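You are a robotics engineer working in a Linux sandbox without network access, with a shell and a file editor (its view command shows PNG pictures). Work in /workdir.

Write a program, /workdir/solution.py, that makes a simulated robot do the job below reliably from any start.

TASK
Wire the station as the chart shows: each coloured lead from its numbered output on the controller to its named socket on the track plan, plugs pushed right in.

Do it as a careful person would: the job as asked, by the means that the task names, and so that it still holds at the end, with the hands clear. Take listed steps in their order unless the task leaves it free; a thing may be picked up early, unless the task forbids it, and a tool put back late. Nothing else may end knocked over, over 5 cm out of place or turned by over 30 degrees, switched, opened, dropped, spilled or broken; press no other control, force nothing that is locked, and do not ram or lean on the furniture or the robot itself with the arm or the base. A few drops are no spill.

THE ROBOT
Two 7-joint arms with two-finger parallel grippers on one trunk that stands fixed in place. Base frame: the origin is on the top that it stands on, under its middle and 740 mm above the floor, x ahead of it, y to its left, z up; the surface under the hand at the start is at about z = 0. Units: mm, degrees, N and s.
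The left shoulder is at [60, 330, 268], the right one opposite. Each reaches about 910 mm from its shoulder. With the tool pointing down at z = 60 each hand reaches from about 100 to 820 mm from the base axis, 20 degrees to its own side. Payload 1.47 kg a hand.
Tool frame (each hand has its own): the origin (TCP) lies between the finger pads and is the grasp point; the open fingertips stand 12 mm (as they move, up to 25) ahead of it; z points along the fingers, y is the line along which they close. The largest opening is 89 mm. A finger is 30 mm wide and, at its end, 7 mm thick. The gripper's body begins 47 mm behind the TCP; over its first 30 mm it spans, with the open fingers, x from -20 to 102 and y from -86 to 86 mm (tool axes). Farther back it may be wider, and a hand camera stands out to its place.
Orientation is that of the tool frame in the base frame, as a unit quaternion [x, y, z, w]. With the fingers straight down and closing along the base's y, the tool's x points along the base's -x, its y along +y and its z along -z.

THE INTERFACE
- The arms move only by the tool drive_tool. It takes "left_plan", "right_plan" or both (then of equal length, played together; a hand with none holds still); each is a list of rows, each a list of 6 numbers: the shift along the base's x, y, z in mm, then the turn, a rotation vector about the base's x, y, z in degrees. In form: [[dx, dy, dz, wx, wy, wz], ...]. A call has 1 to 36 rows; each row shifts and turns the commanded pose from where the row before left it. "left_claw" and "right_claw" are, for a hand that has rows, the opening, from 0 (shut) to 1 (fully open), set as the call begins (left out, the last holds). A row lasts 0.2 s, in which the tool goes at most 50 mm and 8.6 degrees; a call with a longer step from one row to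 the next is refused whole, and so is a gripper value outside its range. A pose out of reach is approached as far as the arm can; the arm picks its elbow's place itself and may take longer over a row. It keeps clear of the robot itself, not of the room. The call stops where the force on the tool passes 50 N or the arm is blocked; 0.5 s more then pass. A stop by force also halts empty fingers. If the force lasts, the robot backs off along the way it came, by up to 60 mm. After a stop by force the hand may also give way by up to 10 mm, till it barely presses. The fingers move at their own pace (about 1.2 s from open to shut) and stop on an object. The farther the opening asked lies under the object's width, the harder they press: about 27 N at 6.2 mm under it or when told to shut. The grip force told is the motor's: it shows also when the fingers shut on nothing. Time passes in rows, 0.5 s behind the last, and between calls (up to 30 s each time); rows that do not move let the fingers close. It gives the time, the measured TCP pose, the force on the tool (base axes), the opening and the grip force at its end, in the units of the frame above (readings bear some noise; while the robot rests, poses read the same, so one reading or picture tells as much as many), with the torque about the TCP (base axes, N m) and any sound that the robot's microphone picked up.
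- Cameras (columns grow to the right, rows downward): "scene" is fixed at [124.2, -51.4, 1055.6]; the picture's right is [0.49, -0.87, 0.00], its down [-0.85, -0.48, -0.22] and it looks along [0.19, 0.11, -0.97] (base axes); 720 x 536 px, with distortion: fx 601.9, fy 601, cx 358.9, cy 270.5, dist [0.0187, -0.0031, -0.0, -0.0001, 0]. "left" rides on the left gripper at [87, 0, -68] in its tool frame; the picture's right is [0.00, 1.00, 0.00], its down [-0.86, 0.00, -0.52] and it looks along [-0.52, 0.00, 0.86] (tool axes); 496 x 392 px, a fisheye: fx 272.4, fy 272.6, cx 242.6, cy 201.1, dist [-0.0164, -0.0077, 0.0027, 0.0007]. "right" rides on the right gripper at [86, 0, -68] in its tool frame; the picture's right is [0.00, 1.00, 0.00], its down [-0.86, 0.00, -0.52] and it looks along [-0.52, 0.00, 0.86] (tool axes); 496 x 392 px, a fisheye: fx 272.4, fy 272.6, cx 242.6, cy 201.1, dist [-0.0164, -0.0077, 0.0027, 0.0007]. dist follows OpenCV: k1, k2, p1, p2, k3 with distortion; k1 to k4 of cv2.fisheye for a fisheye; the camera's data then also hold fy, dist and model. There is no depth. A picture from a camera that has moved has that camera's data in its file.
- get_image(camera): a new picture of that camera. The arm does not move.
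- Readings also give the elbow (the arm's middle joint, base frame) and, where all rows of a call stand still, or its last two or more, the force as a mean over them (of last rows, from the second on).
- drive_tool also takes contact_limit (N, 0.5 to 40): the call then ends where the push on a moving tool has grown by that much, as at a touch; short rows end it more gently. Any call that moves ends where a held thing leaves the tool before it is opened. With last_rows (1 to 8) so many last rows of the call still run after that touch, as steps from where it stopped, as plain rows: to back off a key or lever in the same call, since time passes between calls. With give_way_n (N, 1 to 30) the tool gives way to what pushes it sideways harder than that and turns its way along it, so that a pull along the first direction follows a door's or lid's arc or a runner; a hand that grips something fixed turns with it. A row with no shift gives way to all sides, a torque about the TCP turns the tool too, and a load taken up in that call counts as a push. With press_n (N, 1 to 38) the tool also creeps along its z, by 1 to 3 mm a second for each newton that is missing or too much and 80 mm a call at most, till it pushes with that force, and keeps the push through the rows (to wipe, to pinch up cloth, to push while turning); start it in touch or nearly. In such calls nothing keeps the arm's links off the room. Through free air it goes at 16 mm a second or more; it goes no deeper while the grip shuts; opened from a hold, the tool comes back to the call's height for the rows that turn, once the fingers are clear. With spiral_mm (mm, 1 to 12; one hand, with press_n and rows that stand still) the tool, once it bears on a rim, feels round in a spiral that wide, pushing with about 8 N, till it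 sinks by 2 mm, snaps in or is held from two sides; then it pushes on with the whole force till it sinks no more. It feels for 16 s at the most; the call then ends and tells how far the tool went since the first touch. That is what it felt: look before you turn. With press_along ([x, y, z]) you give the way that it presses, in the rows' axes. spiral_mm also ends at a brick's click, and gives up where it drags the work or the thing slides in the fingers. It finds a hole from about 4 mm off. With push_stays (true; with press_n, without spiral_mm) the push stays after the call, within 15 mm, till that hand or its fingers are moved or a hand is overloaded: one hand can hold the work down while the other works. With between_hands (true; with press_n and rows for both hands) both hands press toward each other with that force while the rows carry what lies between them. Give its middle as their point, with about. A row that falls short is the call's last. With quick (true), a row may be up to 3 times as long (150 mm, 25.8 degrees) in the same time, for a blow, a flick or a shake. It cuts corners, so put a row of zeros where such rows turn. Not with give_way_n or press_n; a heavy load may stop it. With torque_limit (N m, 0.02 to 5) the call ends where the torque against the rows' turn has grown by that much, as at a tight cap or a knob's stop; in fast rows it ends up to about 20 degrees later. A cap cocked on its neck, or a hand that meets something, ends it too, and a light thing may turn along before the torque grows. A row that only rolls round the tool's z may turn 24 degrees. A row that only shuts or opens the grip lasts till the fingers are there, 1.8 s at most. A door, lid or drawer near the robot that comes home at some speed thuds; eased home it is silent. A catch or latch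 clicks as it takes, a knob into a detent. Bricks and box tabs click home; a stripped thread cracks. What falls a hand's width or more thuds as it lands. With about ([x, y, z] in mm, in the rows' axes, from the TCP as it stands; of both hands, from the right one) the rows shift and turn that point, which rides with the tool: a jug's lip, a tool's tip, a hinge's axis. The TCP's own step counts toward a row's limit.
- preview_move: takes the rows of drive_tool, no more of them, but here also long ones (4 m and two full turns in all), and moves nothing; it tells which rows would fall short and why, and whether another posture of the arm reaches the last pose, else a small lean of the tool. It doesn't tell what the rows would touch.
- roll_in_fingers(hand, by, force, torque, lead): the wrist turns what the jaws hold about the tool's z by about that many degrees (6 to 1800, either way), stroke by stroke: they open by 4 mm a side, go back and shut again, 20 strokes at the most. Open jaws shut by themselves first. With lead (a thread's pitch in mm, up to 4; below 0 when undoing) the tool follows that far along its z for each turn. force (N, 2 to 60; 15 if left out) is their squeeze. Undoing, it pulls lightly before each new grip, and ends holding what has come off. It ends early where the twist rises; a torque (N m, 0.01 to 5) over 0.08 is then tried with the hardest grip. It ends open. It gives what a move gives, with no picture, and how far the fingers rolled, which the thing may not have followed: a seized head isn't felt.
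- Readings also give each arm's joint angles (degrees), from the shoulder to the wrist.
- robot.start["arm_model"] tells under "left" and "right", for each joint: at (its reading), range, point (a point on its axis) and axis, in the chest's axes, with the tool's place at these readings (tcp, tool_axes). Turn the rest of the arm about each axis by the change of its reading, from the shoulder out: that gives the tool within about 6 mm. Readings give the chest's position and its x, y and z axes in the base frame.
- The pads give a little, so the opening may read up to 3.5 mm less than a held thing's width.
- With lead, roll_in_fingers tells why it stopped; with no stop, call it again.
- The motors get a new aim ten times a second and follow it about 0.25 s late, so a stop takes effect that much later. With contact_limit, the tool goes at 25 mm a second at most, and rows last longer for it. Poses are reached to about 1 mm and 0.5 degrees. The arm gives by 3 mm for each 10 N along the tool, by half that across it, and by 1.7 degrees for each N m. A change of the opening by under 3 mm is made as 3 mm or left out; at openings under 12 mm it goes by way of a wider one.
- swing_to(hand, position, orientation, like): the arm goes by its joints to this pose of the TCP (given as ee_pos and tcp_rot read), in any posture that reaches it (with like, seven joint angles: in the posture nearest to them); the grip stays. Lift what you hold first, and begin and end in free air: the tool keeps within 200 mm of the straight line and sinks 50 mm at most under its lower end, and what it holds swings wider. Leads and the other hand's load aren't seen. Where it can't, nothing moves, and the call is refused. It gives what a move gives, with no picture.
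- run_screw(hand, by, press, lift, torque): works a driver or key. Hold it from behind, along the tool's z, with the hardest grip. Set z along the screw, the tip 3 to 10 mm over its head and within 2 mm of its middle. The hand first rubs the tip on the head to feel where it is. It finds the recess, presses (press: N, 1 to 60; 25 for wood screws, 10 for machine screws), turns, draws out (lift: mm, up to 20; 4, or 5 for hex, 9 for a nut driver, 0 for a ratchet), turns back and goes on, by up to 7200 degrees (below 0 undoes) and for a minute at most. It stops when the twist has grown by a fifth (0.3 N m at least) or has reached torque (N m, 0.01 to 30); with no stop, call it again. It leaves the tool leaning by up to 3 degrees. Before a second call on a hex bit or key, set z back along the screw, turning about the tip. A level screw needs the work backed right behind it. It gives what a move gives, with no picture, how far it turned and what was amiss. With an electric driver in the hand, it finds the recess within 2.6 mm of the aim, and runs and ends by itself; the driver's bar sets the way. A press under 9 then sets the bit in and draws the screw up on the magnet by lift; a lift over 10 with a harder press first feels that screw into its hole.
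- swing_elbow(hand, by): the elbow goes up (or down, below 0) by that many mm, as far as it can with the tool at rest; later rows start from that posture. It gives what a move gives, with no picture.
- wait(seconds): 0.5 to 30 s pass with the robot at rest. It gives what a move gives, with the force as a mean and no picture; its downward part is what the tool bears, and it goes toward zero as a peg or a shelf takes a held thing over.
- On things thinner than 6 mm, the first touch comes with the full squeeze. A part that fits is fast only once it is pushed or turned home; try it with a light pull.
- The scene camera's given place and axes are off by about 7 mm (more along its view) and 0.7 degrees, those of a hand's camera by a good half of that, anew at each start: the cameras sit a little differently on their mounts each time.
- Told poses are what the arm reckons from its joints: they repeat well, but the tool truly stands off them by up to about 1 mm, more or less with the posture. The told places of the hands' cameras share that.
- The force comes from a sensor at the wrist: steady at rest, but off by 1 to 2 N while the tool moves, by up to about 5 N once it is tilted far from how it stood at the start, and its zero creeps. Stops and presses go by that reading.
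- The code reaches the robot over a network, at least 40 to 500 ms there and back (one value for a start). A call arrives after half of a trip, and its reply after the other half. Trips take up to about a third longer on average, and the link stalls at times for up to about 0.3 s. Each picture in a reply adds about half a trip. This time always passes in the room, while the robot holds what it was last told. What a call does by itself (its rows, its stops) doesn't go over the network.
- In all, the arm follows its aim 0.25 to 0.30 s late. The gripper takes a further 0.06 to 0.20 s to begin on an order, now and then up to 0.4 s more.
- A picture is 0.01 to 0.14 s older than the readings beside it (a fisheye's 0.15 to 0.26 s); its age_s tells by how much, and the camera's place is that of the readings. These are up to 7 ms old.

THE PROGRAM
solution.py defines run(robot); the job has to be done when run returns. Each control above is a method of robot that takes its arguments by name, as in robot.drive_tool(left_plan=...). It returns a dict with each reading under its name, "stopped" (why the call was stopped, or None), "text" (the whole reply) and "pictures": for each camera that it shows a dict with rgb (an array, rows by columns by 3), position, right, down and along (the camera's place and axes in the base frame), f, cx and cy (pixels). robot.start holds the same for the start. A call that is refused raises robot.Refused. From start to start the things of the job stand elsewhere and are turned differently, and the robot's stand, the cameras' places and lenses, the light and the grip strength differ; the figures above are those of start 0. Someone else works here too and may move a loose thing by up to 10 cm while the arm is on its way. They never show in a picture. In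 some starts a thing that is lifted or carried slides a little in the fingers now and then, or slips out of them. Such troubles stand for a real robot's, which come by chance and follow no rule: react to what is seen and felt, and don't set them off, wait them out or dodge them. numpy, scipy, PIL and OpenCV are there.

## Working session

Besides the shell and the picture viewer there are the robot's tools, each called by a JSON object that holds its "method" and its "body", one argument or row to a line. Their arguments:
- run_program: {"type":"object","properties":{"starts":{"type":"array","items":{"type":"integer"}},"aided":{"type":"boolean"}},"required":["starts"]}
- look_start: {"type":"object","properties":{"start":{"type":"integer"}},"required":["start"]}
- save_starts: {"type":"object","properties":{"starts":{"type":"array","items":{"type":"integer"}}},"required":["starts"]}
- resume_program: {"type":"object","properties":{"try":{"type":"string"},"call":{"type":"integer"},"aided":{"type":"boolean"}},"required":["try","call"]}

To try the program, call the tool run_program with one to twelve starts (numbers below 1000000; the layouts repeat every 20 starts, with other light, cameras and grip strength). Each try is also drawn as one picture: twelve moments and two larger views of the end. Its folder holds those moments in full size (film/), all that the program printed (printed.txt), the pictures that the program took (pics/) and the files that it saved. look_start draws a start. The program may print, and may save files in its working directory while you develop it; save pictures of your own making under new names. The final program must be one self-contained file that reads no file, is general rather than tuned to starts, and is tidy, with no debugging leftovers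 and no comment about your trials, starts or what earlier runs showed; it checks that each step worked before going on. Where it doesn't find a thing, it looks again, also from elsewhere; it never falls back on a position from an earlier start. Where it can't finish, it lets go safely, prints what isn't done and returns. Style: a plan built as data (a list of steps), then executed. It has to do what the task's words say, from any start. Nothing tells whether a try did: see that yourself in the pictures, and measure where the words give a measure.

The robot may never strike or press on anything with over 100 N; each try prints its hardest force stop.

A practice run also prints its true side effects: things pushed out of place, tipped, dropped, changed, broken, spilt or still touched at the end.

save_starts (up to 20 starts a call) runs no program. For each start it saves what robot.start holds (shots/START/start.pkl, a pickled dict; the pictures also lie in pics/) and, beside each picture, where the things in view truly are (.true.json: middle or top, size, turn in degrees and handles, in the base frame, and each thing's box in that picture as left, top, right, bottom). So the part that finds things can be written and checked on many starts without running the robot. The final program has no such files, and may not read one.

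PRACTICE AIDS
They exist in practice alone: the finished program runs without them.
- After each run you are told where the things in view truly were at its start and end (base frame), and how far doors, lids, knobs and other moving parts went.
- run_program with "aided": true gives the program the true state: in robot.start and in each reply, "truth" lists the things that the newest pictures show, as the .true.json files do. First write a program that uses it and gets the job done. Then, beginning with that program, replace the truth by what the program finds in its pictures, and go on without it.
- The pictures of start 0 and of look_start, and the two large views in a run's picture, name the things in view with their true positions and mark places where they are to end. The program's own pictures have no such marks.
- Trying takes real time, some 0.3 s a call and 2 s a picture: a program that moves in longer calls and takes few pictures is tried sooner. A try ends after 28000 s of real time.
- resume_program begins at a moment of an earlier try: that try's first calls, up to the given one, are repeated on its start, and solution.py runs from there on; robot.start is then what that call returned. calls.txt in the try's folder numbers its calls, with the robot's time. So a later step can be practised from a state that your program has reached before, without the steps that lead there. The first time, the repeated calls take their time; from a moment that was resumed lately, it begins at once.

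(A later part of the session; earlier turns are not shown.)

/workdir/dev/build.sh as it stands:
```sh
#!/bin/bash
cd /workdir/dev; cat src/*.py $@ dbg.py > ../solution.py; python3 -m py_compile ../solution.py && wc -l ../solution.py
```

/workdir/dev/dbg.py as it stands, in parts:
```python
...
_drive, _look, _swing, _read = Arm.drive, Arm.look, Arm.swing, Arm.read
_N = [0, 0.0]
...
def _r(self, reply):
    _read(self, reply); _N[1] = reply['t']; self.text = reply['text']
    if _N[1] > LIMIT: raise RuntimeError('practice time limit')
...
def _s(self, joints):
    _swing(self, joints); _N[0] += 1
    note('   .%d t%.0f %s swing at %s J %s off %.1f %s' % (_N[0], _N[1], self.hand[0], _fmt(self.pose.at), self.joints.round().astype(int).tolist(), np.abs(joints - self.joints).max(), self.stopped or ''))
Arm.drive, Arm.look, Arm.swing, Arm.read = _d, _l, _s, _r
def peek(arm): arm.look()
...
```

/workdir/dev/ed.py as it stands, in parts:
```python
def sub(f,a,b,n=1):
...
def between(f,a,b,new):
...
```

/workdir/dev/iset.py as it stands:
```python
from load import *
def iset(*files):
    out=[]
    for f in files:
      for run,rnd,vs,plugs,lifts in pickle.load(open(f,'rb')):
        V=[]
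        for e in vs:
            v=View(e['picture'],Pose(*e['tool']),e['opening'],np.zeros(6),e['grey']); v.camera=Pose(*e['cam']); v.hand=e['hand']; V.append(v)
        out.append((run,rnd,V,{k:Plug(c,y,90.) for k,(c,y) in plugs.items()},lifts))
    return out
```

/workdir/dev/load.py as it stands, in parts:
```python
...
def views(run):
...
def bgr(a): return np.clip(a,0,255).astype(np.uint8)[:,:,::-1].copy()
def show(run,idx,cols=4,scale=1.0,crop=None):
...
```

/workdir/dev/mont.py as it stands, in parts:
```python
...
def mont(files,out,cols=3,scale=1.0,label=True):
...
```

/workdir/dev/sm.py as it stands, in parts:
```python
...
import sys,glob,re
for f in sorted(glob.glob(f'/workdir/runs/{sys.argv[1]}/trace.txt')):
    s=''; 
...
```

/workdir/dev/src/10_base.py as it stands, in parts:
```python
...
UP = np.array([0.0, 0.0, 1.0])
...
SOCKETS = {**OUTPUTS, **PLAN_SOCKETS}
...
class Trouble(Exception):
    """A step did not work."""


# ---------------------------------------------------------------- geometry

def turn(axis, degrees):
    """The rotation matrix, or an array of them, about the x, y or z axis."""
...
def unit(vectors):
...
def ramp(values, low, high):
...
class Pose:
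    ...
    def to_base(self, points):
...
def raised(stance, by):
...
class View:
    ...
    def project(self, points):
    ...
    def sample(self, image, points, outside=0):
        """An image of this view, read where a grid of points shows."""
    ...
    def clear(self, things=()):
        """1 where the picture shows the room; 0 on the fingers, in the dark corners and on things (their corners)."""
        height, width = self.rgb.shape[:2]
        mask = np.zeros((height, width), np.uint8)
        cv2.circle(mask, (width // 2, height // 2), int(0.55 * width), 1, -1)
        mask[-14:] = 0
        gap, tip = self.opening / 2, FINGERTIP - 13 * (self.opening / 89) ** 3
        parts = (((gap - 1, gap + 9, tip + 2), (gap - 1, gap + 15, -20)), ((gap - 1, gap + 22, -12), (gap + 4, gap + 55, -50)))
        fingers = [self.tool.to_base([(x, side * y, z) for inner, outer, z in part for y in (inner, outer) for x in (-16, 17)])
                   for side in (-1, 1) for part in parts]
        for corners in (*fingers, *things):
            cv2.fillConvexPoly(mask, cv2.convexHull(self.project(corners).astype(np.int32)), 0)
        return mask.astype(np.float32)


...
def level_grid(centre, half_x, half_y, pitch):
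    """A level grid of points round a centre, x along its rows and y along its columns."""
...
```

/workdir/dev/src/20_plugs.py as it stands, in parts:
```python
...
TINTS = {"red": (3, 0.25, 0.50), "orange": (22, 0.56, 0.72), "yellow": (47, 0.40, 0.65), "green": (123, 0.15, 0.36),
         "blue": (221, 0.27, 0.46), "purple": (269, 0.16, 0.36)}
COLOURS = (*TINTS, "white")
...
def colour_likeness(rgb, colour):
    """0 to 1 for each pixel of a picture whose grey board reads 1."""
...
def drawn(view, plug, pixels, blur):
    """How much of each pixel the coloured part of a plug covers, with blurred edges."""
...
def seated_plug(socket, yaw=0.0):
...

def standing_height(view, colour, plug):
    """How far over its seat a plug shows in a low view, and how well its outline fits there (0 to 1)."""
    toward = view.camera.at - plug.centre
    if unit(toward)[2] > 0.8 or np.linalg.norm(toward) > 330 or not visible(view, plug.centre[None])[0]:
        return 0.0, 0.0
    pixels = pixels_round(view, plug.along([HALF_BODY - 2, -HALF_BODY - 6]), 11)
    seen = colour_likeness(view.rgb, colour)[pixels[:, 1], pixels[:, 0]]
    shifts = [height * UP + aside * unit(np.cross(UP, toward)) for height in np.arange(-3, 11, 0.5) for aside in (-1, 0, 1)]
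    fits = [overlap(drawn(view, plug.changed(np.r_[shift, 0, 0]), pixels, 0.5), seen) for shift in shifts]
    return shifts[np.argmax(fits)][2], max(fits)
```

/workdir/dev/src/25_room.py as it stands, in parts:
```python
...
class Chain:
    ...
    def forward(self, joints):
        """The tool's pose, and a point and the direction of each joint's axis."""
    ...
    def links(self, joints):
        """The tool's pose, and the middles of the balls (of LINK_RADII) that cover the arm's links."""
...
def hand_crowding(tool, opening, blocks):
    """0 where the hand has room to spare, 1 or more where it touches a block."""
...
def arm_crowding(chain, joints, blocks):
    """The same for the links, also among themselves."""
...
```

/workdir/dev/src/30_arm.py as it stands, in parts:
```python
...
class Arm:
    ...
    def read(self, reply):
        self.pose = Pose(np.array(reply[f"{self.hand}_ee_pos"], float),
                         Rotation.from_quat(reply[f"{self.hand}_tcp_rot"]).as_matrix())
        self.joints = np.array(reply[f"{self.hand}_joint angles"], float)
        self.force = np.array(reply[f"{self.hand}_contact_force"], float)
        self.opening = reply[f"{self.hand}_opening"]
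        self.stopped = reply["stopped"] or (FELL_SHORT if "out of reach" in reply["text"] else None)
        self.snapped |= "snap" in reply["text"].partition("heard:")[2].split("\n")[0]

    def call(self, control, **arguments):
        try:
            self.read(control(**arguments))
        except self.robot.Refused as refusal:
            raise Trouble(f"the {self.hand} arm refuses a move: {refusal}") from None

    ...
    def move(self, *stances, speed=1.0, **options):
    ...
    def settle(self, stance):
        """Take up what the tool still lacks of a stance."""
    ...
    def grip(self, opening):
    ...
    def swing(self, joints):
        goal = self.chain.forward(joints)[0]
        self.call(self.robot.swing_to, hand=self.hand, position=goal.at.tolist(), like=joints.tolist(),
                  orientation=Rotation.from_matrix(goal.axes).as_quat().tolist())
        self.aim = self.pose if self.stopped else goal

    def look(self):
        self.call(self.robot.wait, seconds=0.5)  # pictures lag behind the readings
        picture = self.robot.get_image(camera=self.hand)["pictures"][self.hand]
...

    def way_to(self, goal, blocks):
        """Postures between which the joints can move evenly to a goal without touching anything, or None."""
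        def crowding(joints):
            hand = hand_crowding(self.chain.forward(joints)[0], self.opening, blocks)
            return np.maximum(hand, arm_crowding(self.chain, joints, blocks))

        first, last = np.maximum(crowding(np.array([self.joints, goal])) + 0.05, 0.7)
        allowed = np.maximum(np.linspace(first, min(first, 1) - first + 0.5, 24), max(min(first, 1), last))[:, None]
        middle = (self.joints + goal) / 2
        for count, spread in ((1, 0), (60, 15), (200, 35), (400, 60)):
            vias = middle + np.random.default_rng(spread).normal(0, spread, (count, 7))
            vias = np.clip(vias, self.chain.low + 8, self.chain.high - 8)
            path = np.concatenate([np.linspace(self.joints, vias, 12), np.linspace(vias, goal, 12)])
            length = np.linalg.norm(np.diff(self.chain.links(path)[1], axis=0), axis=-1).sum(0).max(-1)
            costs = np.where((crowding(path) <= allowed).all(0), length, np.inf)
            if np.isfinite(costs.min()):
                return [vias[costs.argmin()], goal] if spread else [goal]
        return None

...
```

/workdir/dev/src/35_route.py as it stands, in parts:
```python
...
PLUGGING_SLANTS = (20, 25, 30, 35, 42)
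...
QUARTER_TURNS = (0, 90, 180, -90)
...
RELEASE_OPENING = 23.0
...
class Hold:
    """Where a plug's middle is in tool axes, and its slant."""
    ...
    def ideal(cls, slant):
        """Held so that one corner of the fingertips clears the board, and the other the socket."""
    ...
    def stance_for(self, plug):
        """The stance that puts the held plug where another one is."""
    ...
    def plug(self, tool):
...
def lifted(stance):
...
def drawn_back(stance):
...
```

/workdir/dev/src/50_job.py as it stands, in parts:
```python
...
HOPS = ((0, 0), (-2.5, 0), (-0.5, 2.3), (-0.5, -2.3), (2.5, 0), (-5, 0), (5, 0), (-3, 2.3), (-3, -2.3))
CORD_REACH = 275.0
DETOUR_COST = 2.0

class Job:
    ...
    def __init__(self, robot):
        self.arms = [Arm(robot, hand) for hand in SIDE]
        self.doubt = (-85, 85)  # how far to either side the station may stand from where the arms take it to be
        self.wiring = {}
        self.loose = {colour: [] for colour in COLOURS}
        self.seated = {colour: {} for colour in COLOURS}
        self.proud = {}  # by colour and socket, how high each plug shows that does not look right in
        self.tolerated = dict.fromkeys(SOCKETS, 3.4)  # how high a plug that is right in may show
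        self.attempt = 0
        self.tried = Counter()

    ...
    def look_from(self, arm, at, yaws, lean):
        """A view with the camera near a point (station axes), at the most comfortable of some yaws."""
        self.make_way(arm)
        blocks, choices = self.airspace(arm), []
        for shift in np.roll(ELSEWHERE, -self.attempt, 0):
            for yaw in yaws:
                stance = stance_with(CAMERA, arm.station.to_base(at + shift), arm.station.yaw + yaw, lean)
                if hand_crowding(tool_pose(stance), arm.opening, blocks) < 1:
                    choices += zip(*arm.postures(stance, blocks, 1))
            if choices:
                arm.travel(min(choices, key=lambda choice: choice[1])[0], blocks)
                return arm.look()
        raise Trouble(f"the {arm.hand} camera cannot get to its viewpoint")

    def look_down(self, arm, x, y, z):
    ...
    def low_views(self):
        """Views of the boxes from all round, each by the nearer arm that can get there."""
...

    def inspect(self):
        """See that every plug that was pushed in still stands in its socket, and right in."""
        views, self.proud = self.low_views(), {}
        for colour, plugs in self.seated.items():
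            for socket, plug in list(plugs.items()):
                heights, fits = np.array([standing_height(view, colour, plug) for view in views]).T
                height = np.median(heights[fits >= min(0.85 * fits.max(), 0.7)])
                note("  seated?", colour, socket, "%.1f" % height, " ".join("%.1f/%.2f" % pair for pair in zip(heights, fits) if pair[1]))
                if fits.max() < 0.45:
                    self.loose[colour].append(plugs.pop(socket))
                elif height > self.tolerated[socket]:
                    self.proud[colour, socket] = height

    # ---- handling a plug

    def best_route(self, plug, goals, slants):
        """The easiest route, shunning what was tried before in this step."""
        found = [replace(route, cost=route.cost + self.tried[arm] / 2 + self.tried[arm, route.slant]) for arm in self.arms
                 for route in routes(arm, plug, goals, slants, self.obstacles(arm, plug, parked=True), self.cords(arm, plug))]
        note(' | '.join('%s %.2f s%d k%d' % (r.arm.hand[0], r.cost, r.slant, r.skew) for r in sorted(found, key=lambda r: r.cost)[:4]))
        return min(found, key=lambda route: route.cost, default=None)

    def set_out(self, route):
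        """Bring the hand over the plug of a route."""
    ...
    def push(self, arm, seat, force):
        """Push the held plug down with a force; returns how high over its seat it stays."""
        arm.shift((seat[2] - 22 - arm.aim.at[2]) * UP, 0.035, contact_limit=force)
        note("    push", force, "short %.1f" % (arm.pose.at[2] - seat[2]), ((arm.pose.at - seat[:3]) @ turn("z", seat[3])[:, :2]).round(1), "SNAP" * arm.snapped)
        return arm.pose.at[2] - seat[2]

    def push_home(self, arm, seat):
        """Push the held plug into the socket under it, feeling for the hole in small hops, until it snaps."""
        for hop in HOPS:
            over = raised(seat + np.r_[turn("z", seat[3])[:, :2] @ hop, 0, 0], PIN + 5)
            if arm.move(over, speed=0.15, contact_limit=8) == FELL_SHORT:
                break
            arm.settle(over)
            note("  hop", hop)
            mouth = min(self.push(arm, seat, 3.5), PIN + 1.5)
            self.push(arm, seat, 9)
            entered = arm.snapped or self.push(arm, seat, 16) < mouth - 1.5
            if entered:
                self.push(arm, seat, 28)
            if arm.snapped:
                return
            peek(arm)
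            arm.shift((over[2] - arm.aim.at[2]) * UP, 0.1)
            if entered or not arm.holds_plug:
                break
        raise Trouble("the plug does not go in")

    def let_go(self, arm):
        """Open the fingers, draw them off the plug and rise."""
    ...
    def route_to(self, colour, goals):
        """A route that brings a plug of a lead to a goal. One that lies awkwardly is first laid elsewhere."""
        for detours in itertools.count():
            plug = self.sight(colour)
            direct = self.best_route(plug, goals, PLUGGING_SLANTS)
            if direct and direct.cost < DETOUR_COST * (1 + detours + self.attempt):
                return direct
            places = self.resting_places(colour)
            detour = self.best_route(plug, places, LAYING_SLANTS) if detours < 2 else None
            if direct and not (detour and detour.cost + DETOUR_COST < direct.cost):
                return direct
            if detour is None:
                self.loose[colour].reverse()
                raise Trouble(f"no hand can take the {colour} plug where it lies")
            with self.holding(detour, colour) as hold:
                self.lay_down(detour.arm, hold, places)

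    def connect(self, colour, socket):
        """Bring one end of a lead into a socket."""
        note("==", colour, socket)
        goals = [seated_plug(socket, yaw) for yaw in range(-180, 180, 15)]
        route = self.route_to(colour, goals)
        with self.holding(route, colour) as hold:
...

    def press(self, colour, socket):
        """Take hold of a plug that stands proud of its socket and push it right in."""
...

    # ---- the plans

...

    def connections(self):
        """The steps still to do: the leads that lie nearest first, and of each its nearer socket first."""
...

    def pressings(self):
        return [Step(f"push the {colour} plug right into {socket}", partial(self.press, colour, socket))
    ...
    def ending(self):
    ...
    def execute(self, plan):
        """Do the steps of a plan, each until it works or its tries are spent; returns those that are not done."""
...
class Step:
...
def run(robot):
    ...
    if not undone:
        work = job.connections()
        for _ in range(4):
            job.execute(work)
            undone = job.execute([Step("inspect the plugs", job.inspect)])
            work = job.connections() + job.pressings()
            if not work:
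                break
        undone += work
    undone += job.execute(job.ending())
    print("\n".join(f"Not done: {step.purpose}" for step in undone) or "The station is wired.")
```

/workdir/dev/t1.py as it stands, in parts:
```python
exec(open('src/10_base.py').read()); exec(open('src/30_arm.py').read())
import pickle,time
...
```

```bash
cd /workdir/dev; grep -A14 "INJECT lift 9.1" ../runs/017_start57/trace.txt | cut -c1-170; python3 -c "
from load import *
show('017_start57',[62,63,64,65,66,67],3,0.8)"
```

```text
INJECT lift 9.1 F [-1.9  0.2  2.8]
   .318 t659 l n=1  at 408.5 -31.6 77.3 err 0.3 0.0 1.0/0.2 F -0.2 0.0 0.4 op 23.2 J [78, 30, -19, 110, -35, 61, -49] 
   .319 t662 l n=5 {'contact_limit': 6} at 390.4 -51.3 107.7 err 0.2 0.0 1.7/0.2 F -0.4 0.1 0.3 op 23.2 J [80, 28, -17, 107, -34, 67, -50] 
   .320 t664 l n=6 {'contact_limit': 6} at 389.8 -51.0 157.3 err -0.4 0.3 2.3/0.2 F 0.1 -0.1 0.2 op 23.2 J [80, 23, -17, 105, -34, 73, -52] 
   .322 l look #64
== white output 4
   .323 t668 l swing at 455.7 312.0 232.2 J [57, -15, -39, 129, -34, 73, -82] off 0.9 
   .324 t670 l swing at 299.9 429.0 141.9 J [35, -51, -61, 153, -33, 73, -113] off 1.2 
   .326 l look #65
   .327 t674 l swing at 260.2 564.8 142.4 J [22, -51, -71, 144, -37, 73, -107] off 0.5 
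   .329 l look #66
  plug? white 2 [ -6.9 322.5  18.7] yaw -0.4 pitch -0.7  0.99 0.82
  plug? white 2 [ -7.  355.4  19. ] yaw 0.4 pitch 0.1  0.90 0.83
l 0.40 s35 k0 | l 0.40 s30 k0 | l 0.55 s42 k0 | l 0.70 s25 k0
   .330 t679 l swing at 278.6 482.4 149.9 J [55, -61, -79, 133, -37, 100, -122] off 1.4 
```

View /tmp/a.png

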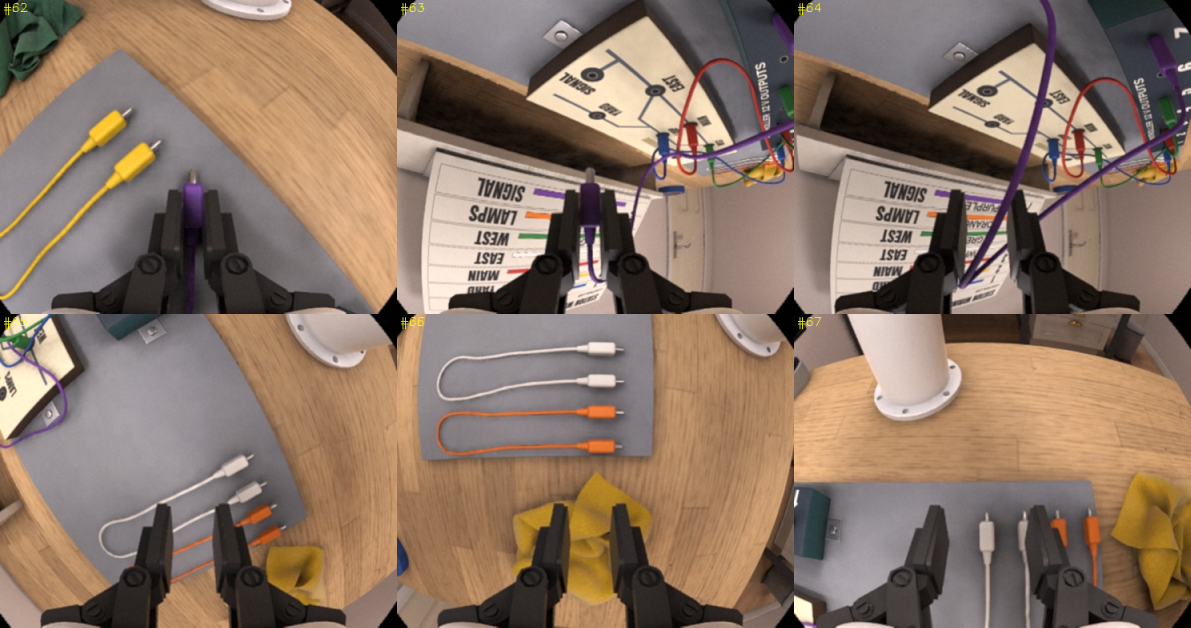

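```bash
cd /workdir/dev; cat > t34.py <<'E'
from load import *
R=[]
for d in sorted(glob.glob(f'/workdir/runs/{sys.argv[1]}')):
    run=d.split('/')[-1]; V=views(run); L=open(d+'/trace.txt').read().split('\n'); 
    for i,l in enumerate(L):
        if l.startswith('== '): step=l[3:]
        if 'look #' in l and "'contact_limit': 6}" in L[i-1]:
            n=int(l.split('#')[1]); v=V[n]
            m=1-v.clear(); m[:150]=0; m[:,:60]=0; m[:,-60:]=0
            m=cv2.erode(m,np.ones((11,11),np.uint8))
            s={c:(colour_likeness(v.rgb,c)*m).sum() for c in TINTS}; s['white']=((v.rgb.min(2)>0.9)*cv2.erode(m,np.ones((11,11),np.uint8))).sum()/3
            c=max(s,key=s.get); R.append((s[c],run,n,step,c,bgr(v.picture['rgb'])))
    R.sort(key=lambda r:-r[0]); R=R[:12]
ims=[]
for s,run,n,step,c,im in R:
    cv2.putText(im,'%s #%d %s %s %d'%(run[-2:],n,step,c,s),(3,20),0,0.7,(0,255,255),2); ims.append(im)
mont(ims,'/tmp/a.png',4,0.62)
E
python3 t34.py '01[67]*'
```

```text
(no output)
```

View /tmp/a.png

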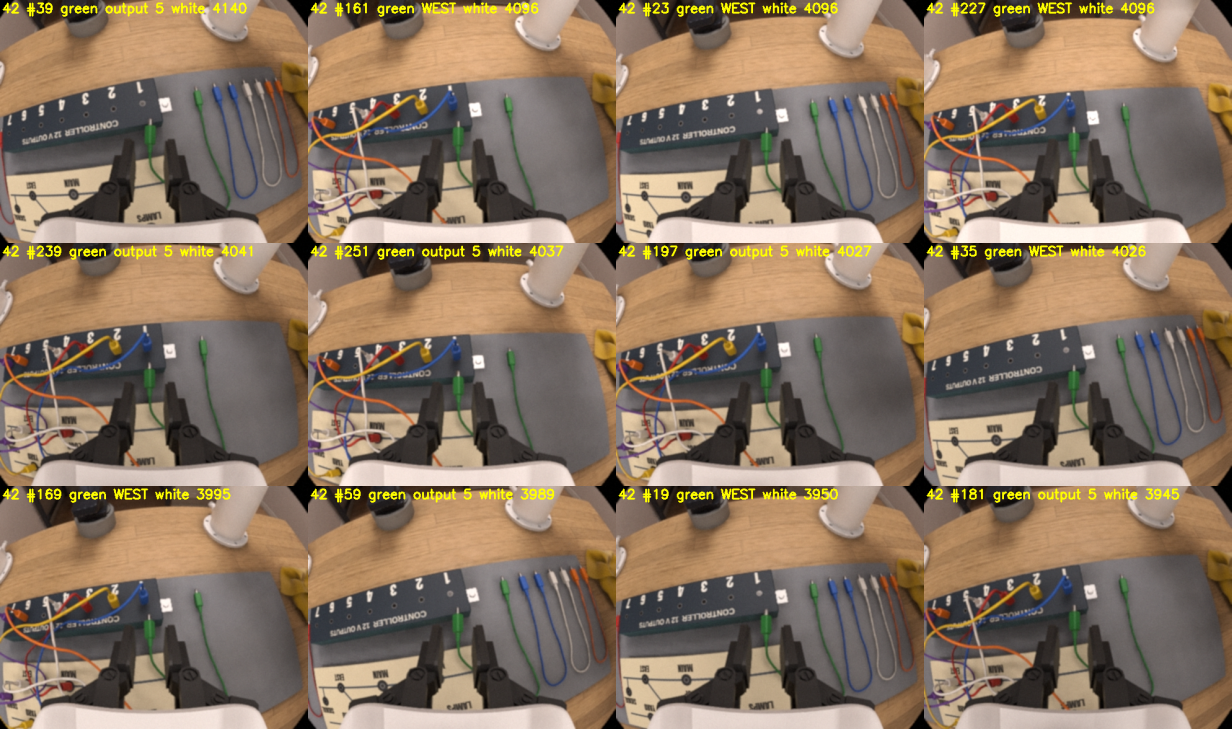

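```bash
cd /workdir/dev; sed -i "s/; s\['white'\]=.*$//" t34.py; sed -i "s/m=cv2.erode(m,np.ones((11,11),np.uint8))$/m=cv2.erode(m,np.ones((15,15),np.uint8))/" t34.py; python3 t34.py '01[67]*'
```

```text
(no output)
```

View /tmp/a.png

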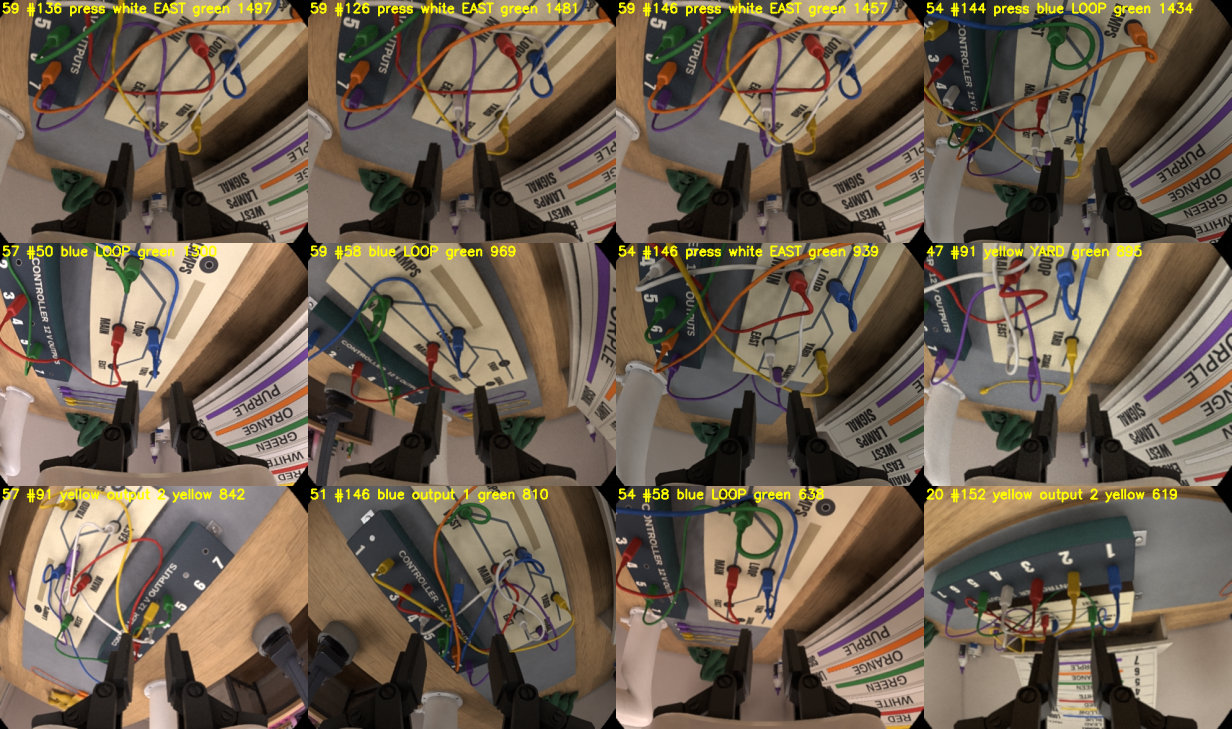

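```bash
cd /workdir/dev; python3 - <<'E'
s=open('t34.py').read()
a=s.index("            m=1-v.clear()"); b=s.index("    R.sort")
s=s[:a]+"""            m=np.zeros(v.rgb.shape[:2],np.uint8); cv2.fillConvexPoly(m,cv2.convexHull(v.project(v.tool.to_base([(x,y,z) for x in (-15,15) for y in (-22,22) for z in (20,-25)])).astype(np.int32)),1)
            c=step.split()[-3 if 'output' in step else -2]
            if c!='white': R.append(((colour_likeness(v.rgb,c)*m).sum(),run,n,step,c,bgr(v.picture['rgb'])))
"""+s[b:]
open('t34.py','w').write(s)
E
python3 t34.py '01[67]*'
```

```text
(no output)
```

View /tmp/a.png

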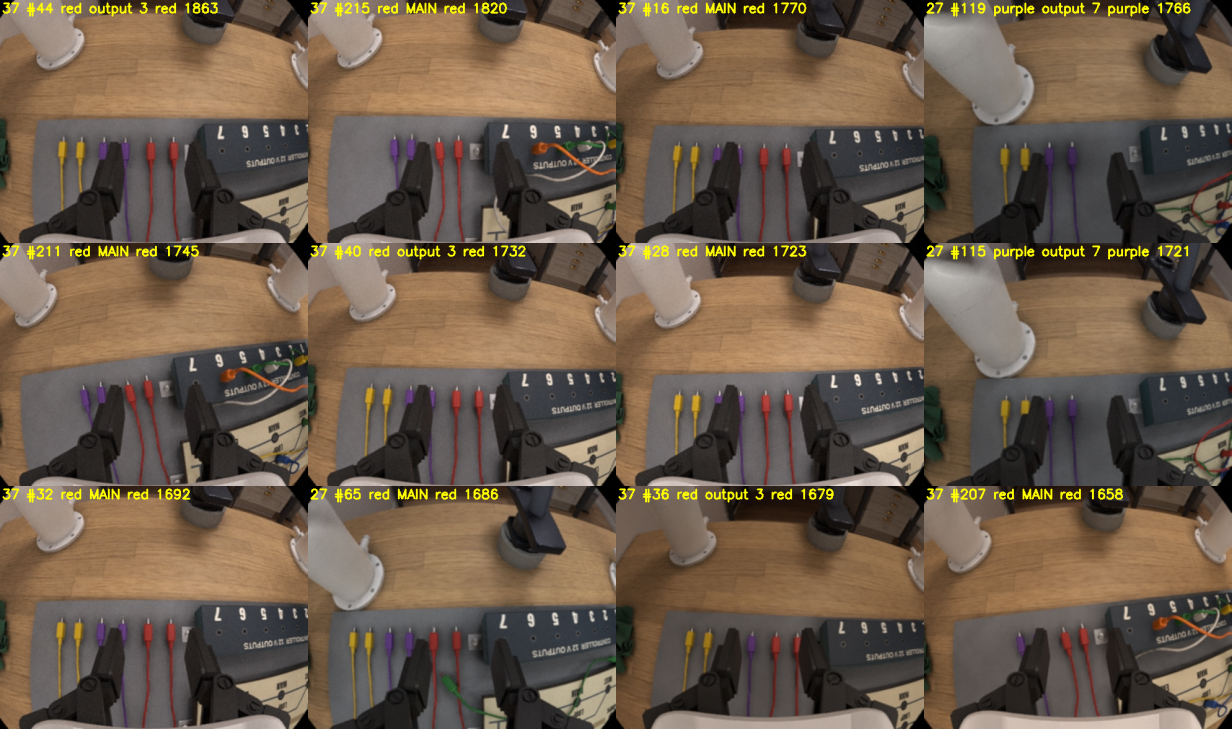

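```bash
cd /workdir/dev; sed -i "s/if 'look #' in l and \"'contact_limit': 6}\" in L\[i-1\]:/if 'look #' in l and \"'contact_limit': 6}\" in L[i-1] and any('push 28' in x for x in L[i-7:i]):/; s/R=R\[:12\]/R=R[:8]/" t34.py; python3 t34.py '01[67]*'
```

```text
(no output)
```

View /tmp/a.png

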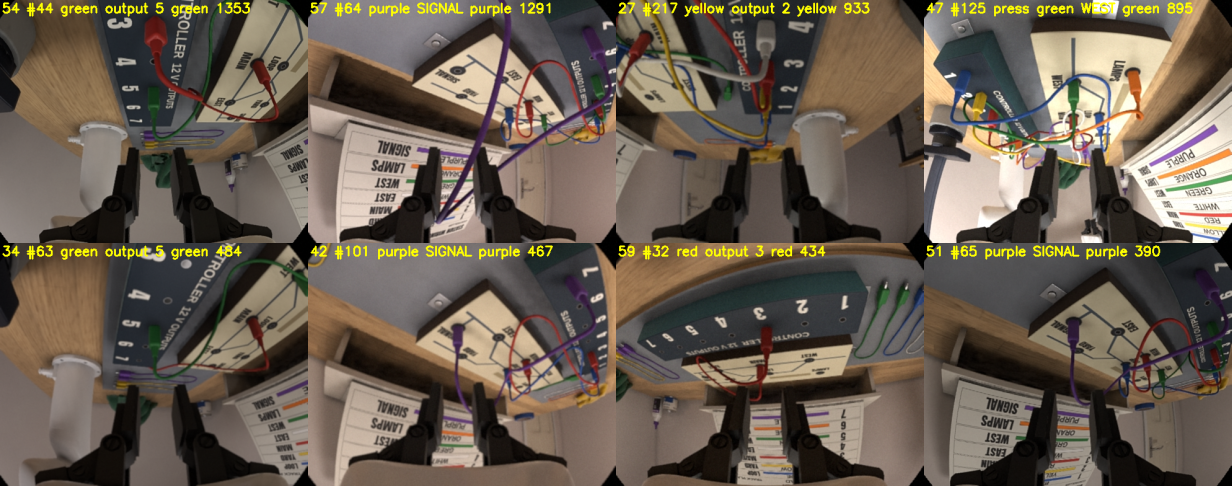

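```bash
cd /workdir/dev; cat ed.py; python3 - <<'E'
from load import *
for run,n in (('017_start42',39),('017_start54',44),('017_start57',50),('016_start37',36)):
    v=views(run)[n]; g=v.rgb.mean(2)
    print(run,v.mount,[int(np.argmax(np.abs(np.diff(g[320:,c])))+320) for c in (150,350)],[v.project(v.tool.to_base([(x,-45,z),(x,0,z),(x,45,z)])).round().tolist() for x,z in ((20,-47),(24,-50))])
E
```

```text
def sub(f,a,b,n=1):
    f='/workdir/dev/'+f; s=open(f).read(); assert a in s,(f,a); assert n!=1 or s.count(a)==1,('many',f,a); open(f,'w').write(s.replace(a,b))
def between(f,a,b,new):
    f='/workdir/dev/'+f; s=open(f).read(); i=s.index(a); j=s.index(b,i) if b else len(s); open(f,'w').write(s[:i]+new+s[j:])
017_start42 [ 0.76  2.21 -9.01 -0.74 -0.   -0.1 ] [354, 353] [[[87.0, 348.0], [240.0, 367.0], [394.0, 349.0]], [[79.0, 350.0], [240.0, 371.0], [403.0, 351.0]]]
017_start54 [-3.53 -0.14  2.7  -0.14  0.09 -0.07] [341, 389] [[[85.0, 378.0], [263.0, 400.0], [427.0, 369.0]], [[75.0, 382.0], [265.0, 407.0], [437.0, 372.0]]]
017_start57 [-1.59  1.58 -1.97 -0.83 -0.12 -0.43] [364, 320] [[[77.0, 357.0], [245.0, 380.0], [411.0, 358.0]], [[67.0, 359.0], [245.0, 386.0], [421.0, 360.0]]]
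016_start37 [-8.71  1.27  7.79  0.78  0.29 -3.89] [366, 364] [[[80.0, 383.0], [273.0, 414.0], [437.0, 385.0]], [[70.0, 387.0], [276.0, 422.0], [448.0, 388.0]]]
```

```bash
cd /workdir/dev; cp -r src src_v3; python3 - <<'E'
from ed import *
sub('src/10_base.py',"mask[-14:] = 0","mask[-48:] = 0")
sub('src/10_base.py',"0 on the fingers, in the dark corners","0 on the hand, in the dark corners")
between('src/20_plugs.py','def standing_height',None,'''def colour_evidence(view):
    """For each colour a picture: 1 on that colour, -1 on the ground, 0 where other cords or the hand hide both."""
    likenesses = {colour: colour_likeness(view.rgb, colour) for colour in COLOURS}
    _, saturation, value = cv2.split(cv2.cvtColor(view.rgb, cv2.COLOR_RGB2HSV))
    pale = ramp(value, 0.55, 0.95) * ramp(saturation, 0.42, 0.32)  # a white plug stands out only from dark ground
    evidence = {}
    for colour, own in {**likenesses, "white": pale}.items():
        others = cv2.dilate(np.max([likenesses[other] for other in COLOURS if other != colour], 0), np.ones((3, 3)))
        evidence[colour] = np.float32((own - (1 - own) * (1 - others)) * view.clear())
    return evidence


def outline_fits(view, evidence, plug):
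    """How well a standing plug's outline fits, from 6 mm lower to 14 higher (rows) and 4 to either side, in half mm."""
    across = np.array([UP, unit(np.cross(UP, view.camera.at - plug.centre)), np.zeros(3)])
    grid = plug.centre + level_grid(np.zeros(3), 25, 12, 0.5) @ across
    shape = np.float32(drawn(view, plug, view.project(grid).reshape(-1, 2), 0.1).reshape(grid.shape[:2]))
    outline = shape - cv2.GaussianBlur(shape, (0, 0), 4)
    seen = view.sample(evidence, plug.centre + level_grid(np.array([4, 0, 0]), 35, 16, 0.5) @ across)
    return cv2.matchTemplate(seen, outline, cv2.TM_CCORR) / np.abs(outline).sum()


def standing_heights(views, plugs):
    """How far over its seat each plug (by colour and socket) shows in low views; infinite if it does not show."""
    heights = np.arange(-2, 9.1, 0.5)
    fits = {key: [0 * heights] for key in plugs}
    for view in views:
        evidence = colour_evidence(view)
        found = {key: outline_fits(view, evidence[key[0]], plug) for key, plug in plugs.items()
                 if np.linalg.norm(view.camera.at - plug.centre) < 330 and unit(view.camera.at - plug.centre)[2] < 0.8}
        for key, fit in found.items():
            common = sum(found.values())[4:23, 2:-2]  # what all plugs share is the view's own error
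            row, column = np.unravel_index(common.argmax(), common.shape)
            fits[key].append(fit[row:row + len(heights), column:column + 5].max(1))
    note("  fits", {key[1]: "%.2f" % np.max(fit) for key, fit in fits.items()})
    return {key: heights[sum(fit).argmax()] if np.max(fit) > 0.1 else np.inf for key, fit in fits.items()}

''')
J='src/50_job.py'
sub(J,"dict.fromkeys(SOCKETS, 3.4)","dict.fromkeys(SOCKETS, 1.9)")
between(J,"    def inspect(self):","    # ---- handling a plug",'''    def inspect(self):
        """See whether every plug that was pushed in still stands in its socket, and right in."""
        self.proud = {}
        plugs = {(colour, socket): plug for colour in COLOURS for socket, plug in self.seated[colour].items()}
        heights = standing_heights(self.low_views(), plugs)
        note("  seated?", {key[1]: float(height) for key, height in heights.items()})
        self.proud = {key: height for key, height in heights.items() if height > self.tolerated[key[1]]}

''')
between(J,"    def press(self, colour, socket):","    # ---- the plans",'''    def push_again(self, plug, height):
        """Take hold of a plug that stands about so high over its seat and push it home; returns whether it snapped."""
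        route = self.best_route(plug, [replace(plug, yaw=plug.yaw + skew) for skew in QUARTER_TURNS], PLUGGING_SLANTS)
        if route is None:
            raise Trouble("no hand can take the plug where it stands")
        arm = route.arm
        seat = Hold.ideal(route.slant).stance_for(replace(plug, yaw=plug.yaw + route.skew).to_base(arm.station))
        stance = raised(seat, height)
        self.set_out(route)
        arm.move(lifted(drawn_back(stance)), opening=RELEASE_OPENING)
        try:
            if arm.move(drawn_back(stance), stance, speed=0.2, contact_limit=6):
                raise Trouble("the fingers met something over the plug")
            arm.settle(stance)
            arm.grip(0)
            peek(arm)
            if not arm.holds_plug:
                raise Trouble("the fingers did not close on the plug")
            arm.snapped = False
            self.push(arm, seat, FIRM_PUSH)
        finally:
            self.let_go(arm)
        return arm.snapped

    def press(self, colour, socket):
        """Push home a plug that does not look right in. If it may be out and is not felt in place, it counts as loose."""
        note("== press", colour, socket)
        height = self.proud[colour, socket]
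        shows = np.isfinite(height)
        try:
            if not self.push_again(self.seated[colour][socket], height if shows else 2):
                if shows and height > SNAP_HEIGHT:
                    raise Trouble("the plug does not go in")
                self.tolerated[socket] = max(height, 2) + 1
        except Trouble as trouble:
            if height <= SNAP_HEIGHT:
                raise
            note("UNSEATED", trouble)
            self.loose[colour].append(self.seated[colour].pop(socket))

''')
sub(J,"self.push(arm, seat, 28)","self.push(arm, seat, FIRM_PUSH)")
sub(J,"* UP, 0.035, contact_limit=force)","* UP, 0.03, contact_limit=force)")
sub(J,"CORD_REACH = 275.0\n","FIRM_PUSH = 25\nSNAP_HEIGHT = 5.0  # a plug that stands higher over its seat snaps when it is pushed home\nCORD_REACH = 275.0\n")
sub(J,'''            if choices:
                arm.travel(min(choices, key=lambda choice: choice[1])[0], blocks)
                return arm.look()
''','''            if choices:
                with suppress(Refusal):
                    arm.travel(min(choices, key=lambda choice: choice[1])[0], blocks)
                    return arm.look()
''')
sub(J,'''                self.loose[colour].reverse()
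''','')
sub(J,'''        goals = [seated_plug(socket, yaw) for yaw in range(-180, 180, 15)]
''','''        if self.attempt in (2, 4):  # the other end may lie better
            self.loose[colour].reverse()
        goals = [seated_plug(socket, yaw) for yaw in range(-180, 180, 15)]
''')
between(J,"        work = job.connections()\n","    undone += job.execute(job.ending())",'''        for _ in range(4):
            job.execute(job.pressings())
            job.execute(job.connections())
            undone = job.execute(job.inspection()) + job.pressings() + job.connections()
            if not undone:
                break
''')
sub(J,'''    def pressings(self):''','''    def inspection(self):
        return [Step("inspect the plugs", self.inspect)]

    def pressings(self):''')
sub('src/10_base.py','''    """A step did not work."""
''','''    """A step did not work."""


class Refusal(Trouble):
    """A move was not begun."""
''')
A='src/30_arm.py'
sub(A,'raise Trouble(f"the {self.hand} arm refuses','raise Refusal(f"the {self.hand} arm refuses')
between(A,"    def way_to(self, goal, blocks):",None,'''    def way_to(self, goal, blocks, spread):
        """Postures between which the joints can move evenly to a goal, straying by about a spread, and touch nothing."""
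        def crowding(joints):
            hand = hand_crowding(self.chain.forward(joints)[0], self.opening, blocks)
            return np.maximum(hand, arm_crowding(self.chain, joints, blocks))

        first, last = np.maximum(crowding(np.array([self.joints, goal])) + 0.05, 0.7)
        allowed = np.maximum(np.linspace(first, min(first, 1) - first + 0.5, 24), max(min(first, 1), last))[:, None]
        vias = (self.joints + goal) / 2 + np.random.default_rng(spread).normal(0, spread, (1 + 6 * spread, 7))
        vias = np.clip(vias, self.chain.low + 8, self.chain.high - 8)
        path = np.concatenate([np.linspace(self.joints, vias, 12), np.linspace(vias, goal, 12)])
        length = np.linalg.norm(np.diff(self.chain.links(path)[1], axis=0), axis=-1).sum(0).max(-1)
        costs = np.where((crowding(path) <= allowed).all(0), length, np.inf)
        if np.isinf(costs.min()):
            raise Refusal("the way is not free")
        return [vias[costs.argmin()], goal] if spread else [goal]

    def travel(self, goal, blocks):
        """Bring the empty hand to a posture, by ever wider ways until one is free."""
        for spread in (0, 15, 35, 60):
            with suppress(Refusal):
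                for via in self.way_to(goal, blocks, spread):
                    pieces = int(np.ceil((np.abs(via - self.joints) / [50, 50, 50, 50, 70, 70, 120]).max()))
                    for joints in np.linspace(self.joints, via, pieces + 1)[1:]:
                        self.swing(joints)
                return
        raise Refusal(f"the {self.hand} arm finds no free way")


''')
sub(A,'''        self.aim = self.pose if self.stopped else goal
''','''        self.aim = self.pose if self.stopped else goal
        if self.stopped:
            raise Trouble(f"the {self.hand} arm was stopped on its way")
''')
sub(A,"        self.force = np.array(reply[f\"{self.hand}_contact_force\"], float)\n","")
sub('dbg.py',"self.text = reply['text']","self.text = reply['text']; self.force = np.array(reply[f'{self.hand}_contact_force'], float)")
sub('dbg.py',"    _swing(self, joints); _N[0] += 1\n","""    try: _swing(self, joints); _N[0] += 1
    except Trouble as t:
        note('SWING', t, joints.round().astype(int).tolist(), self.stopped); raise
""")
E
cat > t35.py <<'E'
from iset import *
def note(*a): pass
import load; load.note=note
for run,rnd,vs,plugs,lifts in iset(*sys.argv[1:]):
    h=standing_heights(vs,plugs); print(run[-2:],rnd,{k[1]:float(x) for k,x in h.items() if x>1.4},{k[1]:x for k,x in lifts.items()})
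E
python3 t35.py set17.pkl; cat dry.py | head -50
```

```text
42 0 {} {'YARD': 0.6, 'LAMPS': 0.2}
42 1 {} {}
43 0 {'LOOP': 1.5, 'SIGNAL': 2.5, 'EAST': 3.5} {'LOOP': 1.5, 'YARD': 0.8}
43 1 {'LOOP': 2.0, 'SIGNAL': 1.5, 'output 4': 1.5} {}
43 2 {'LOOP': 1.5, 'SIGNAL': 1.5} {}
47 0 {'WEST': 2.5, 'SIGNAL': 3.5} {'WEST': 3.3, 'SIGNAL': 3.5}
47 1 {'output 2': 1.5} {}
51 0 {'YARD': 2.0, 'output 1': inf} {'output 1': 2.3, 'YARD': 3.0}
51 1 {'YARD': 2.0} {}
53 0 {'output 6': 2.5} {'output 5': 1.4, 'output 6': 2.0}
53 1 {'output 6': 2.5} {}
54 0 {'output 2': 3.0, 'WEST': 2.0} {'WEST': 3.6, 'output 2': 3.0}
54 1 {'WEST': 2.5} {}
54 2 {} {}
57 0 {'output 3': 2.0, 'output 6': 3.0, 'output 7': inf, 'SIGNAL': inf} {'SIGNAL': 9.1, 'output 6': 3.2}
59 0 {'output 4': 3.5} {'SIGNAL': 0.5, 'output 4': 2.5}
59 1 {} {}
59 2 {} {}
59 3 {} {}
# kinematic dry run: python3 dry.py starts...
from load import *
from t4x import true_station
import load
G=sys.modules['load'].__dict__
OUT=[]
def _note(*a):
    s=' '.join(str(x) for x in a)
    if s.startswith(('==','TROUBLE','  carry','l ','r ')) or s=='': OUT.append(s)
G['note']=_note; G['peek']=lambda a: None
class Fake:
    Refused=RuntimeError
    def __init__(s,n): s.start=pickle.load(open(f'/workdir/shots/{n}/start.pkl','rb'))
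def sw(self,j): self.joints=j; self.pose=self.aim=self.chain.forward(j)[0]; self.stopped=None
def dr(self,rows,opening=None,**o):
    if opening is not None: self.opening=max(opening,12)
    if o.get('contact_limit') in (3.5,9,16,28) and len(rows)>0 and self.opening==12:
        if o['contact_limit']==16: self.snapped=True
        return 'stop'
    for r in rows:
        self.aim=self.aim.stepped(r); self.joints,ok=self.chain.solve(self.joints,self.aim,4)
        if not ok: OUT.append('TROUBLE unreachable row')
    self.pose=self.aim
class FV:
    def within(s,f): return s
    def remounted(s,m): return s
Arm.swing=sw; Arm.drive=dr; Arm.look=lambda s: (OUT.append('LOOK'+s.hand[0]) if abs(s.pose.stance[4]+30)<1 and s.pose.at[2]>160 else 0, FV())[1]
V0={'green':188,'blue':255,'white':322,'orange':386,'red':-188,'purple':-258,'yellow':-328}
CH={"blue": ("output 1", "LOOP"), "yellow": ("output 2", "YARD"), "red": ("output 3", "MAIN"),"white": ("output 4", "EAST"), "green": ("output 5", "WEST"), "orange": ("output 6", "LAMPS"),"purple": ("output 7", "SIGNAL")}
def go(n):
    S=true_station(n); OUT.clear()
    G['find_station']=lambda v:S; G['calibrate']=lambda v,s:(np.zeros(6),S); G['board_grey']=lambda v,s:np.ones(3); G['read_chart']=lambda v,s:CH
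    G['spot_socket']=lambda *a:None; G['standing_height']=lambda *a:(0,1); Arm.can_pass=lambda *a:True; G['fit_plug']=lambda v,c,e,f:replace(e,score=1)
    def fp(views,colour,near,reach,count,known):
        v=V0[colour]; P=[Plug(np.array([-5,v+np.sign(v)*k,18.]),0,0,0.9) for k in (0,33)][2-count:]
        return [p for p in P if np.linalg.norm((p.centre-near)[:2])<reach]
    G['find_plugs']=fp
    t=time.time(); run(Fake(n))
    s=''
    for l in OUT:
        if l.startswith('=='): s+=' '+l[3:5]+':'
        elif l.startswith('TROUBLE'): s+='['+l[8:]+']'
        elif l.startswith('  carry'): s+='/'+l.split()[2]
        elif l.startswith('LOOK'): s+=l[4].upper()
        elif l: s+=''.join(l.split()[:2])[:4]
        else: s+='none'
    print(n,'%.0fs'%(time.time()-t),s)
for n in sys.argv[1:]: go(int(n))
```

```bash
cd /workdir/dev; sed -i "s/G\['standing_height'\]=lambda \*a:(0,1)/G['standing_heights']=lambda v,p:{k:0 for k in p}/; s/(3.5,9,16,28)/(3.5,9,16,25)/" dry.py; (python3 dry.py 0 5 & python3 dry.py 9 12; wait); ./build.sh
```

```text
The station is wired.
9 27s  re:r0.1/-2 re:r0.0/-32 gr:r0.1/-47 gr:l0.0/-2 bl:r0.1/-2 bl:l0.3/73 pu:l0.3/-17 pu:r0.1/-62 wh:l0.1/13 wh:l0.5/-2 ye:r0.6/-77 ye:r0.1/-17 or:l0.3/-62 or:l0.2/-2LLLLRRRR
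The station is wired.
12 26s  re:l0.2/-0 re:r0.0/-15 gr:r0.1/-45 gr:l0.0/15 bl:r0.1/-0 bl:l0.3/75 pu:l0.1/-0 pu:r0.1/-60 wh:l0.3/30 wh:l0.2/-0 ye:r0.6/-75 ye:r0.0/0 or:l0.3/-45 or:l0.2/0LLLLRRRR
The station is wired.
0 28s  re:r0.1/-2 re:r0.0/-32 gr:r0.1/-47 gr:l0.0/-2 bl:r0.1/-2 bl:l0.3/73 pu:l0.3/-17 pu:r0.1/-62 wh:l0.1/13 wh:l0.4/-62 ye:r0.7/-92 ye:r0.0/-17 or:l0.3/-47 or:l0.2/-17LLLLRRRR
The station is wired.
5 26s  re:r0.1/-2 re:r0.0/-17 gr:r0.1/-47 gr:l0.0/13 bl:r0.1/13 bl:l0.3/73 pu:l0.1/-2 pu:r0.1/-62 wh:l0.5/28 wh:l0.2/-2 ye:r0.6/-77 ye:r0.0/-2 or:l0.3/-47 or:l0.2/-2LLLLRRRR
1451 ../solution.py
```

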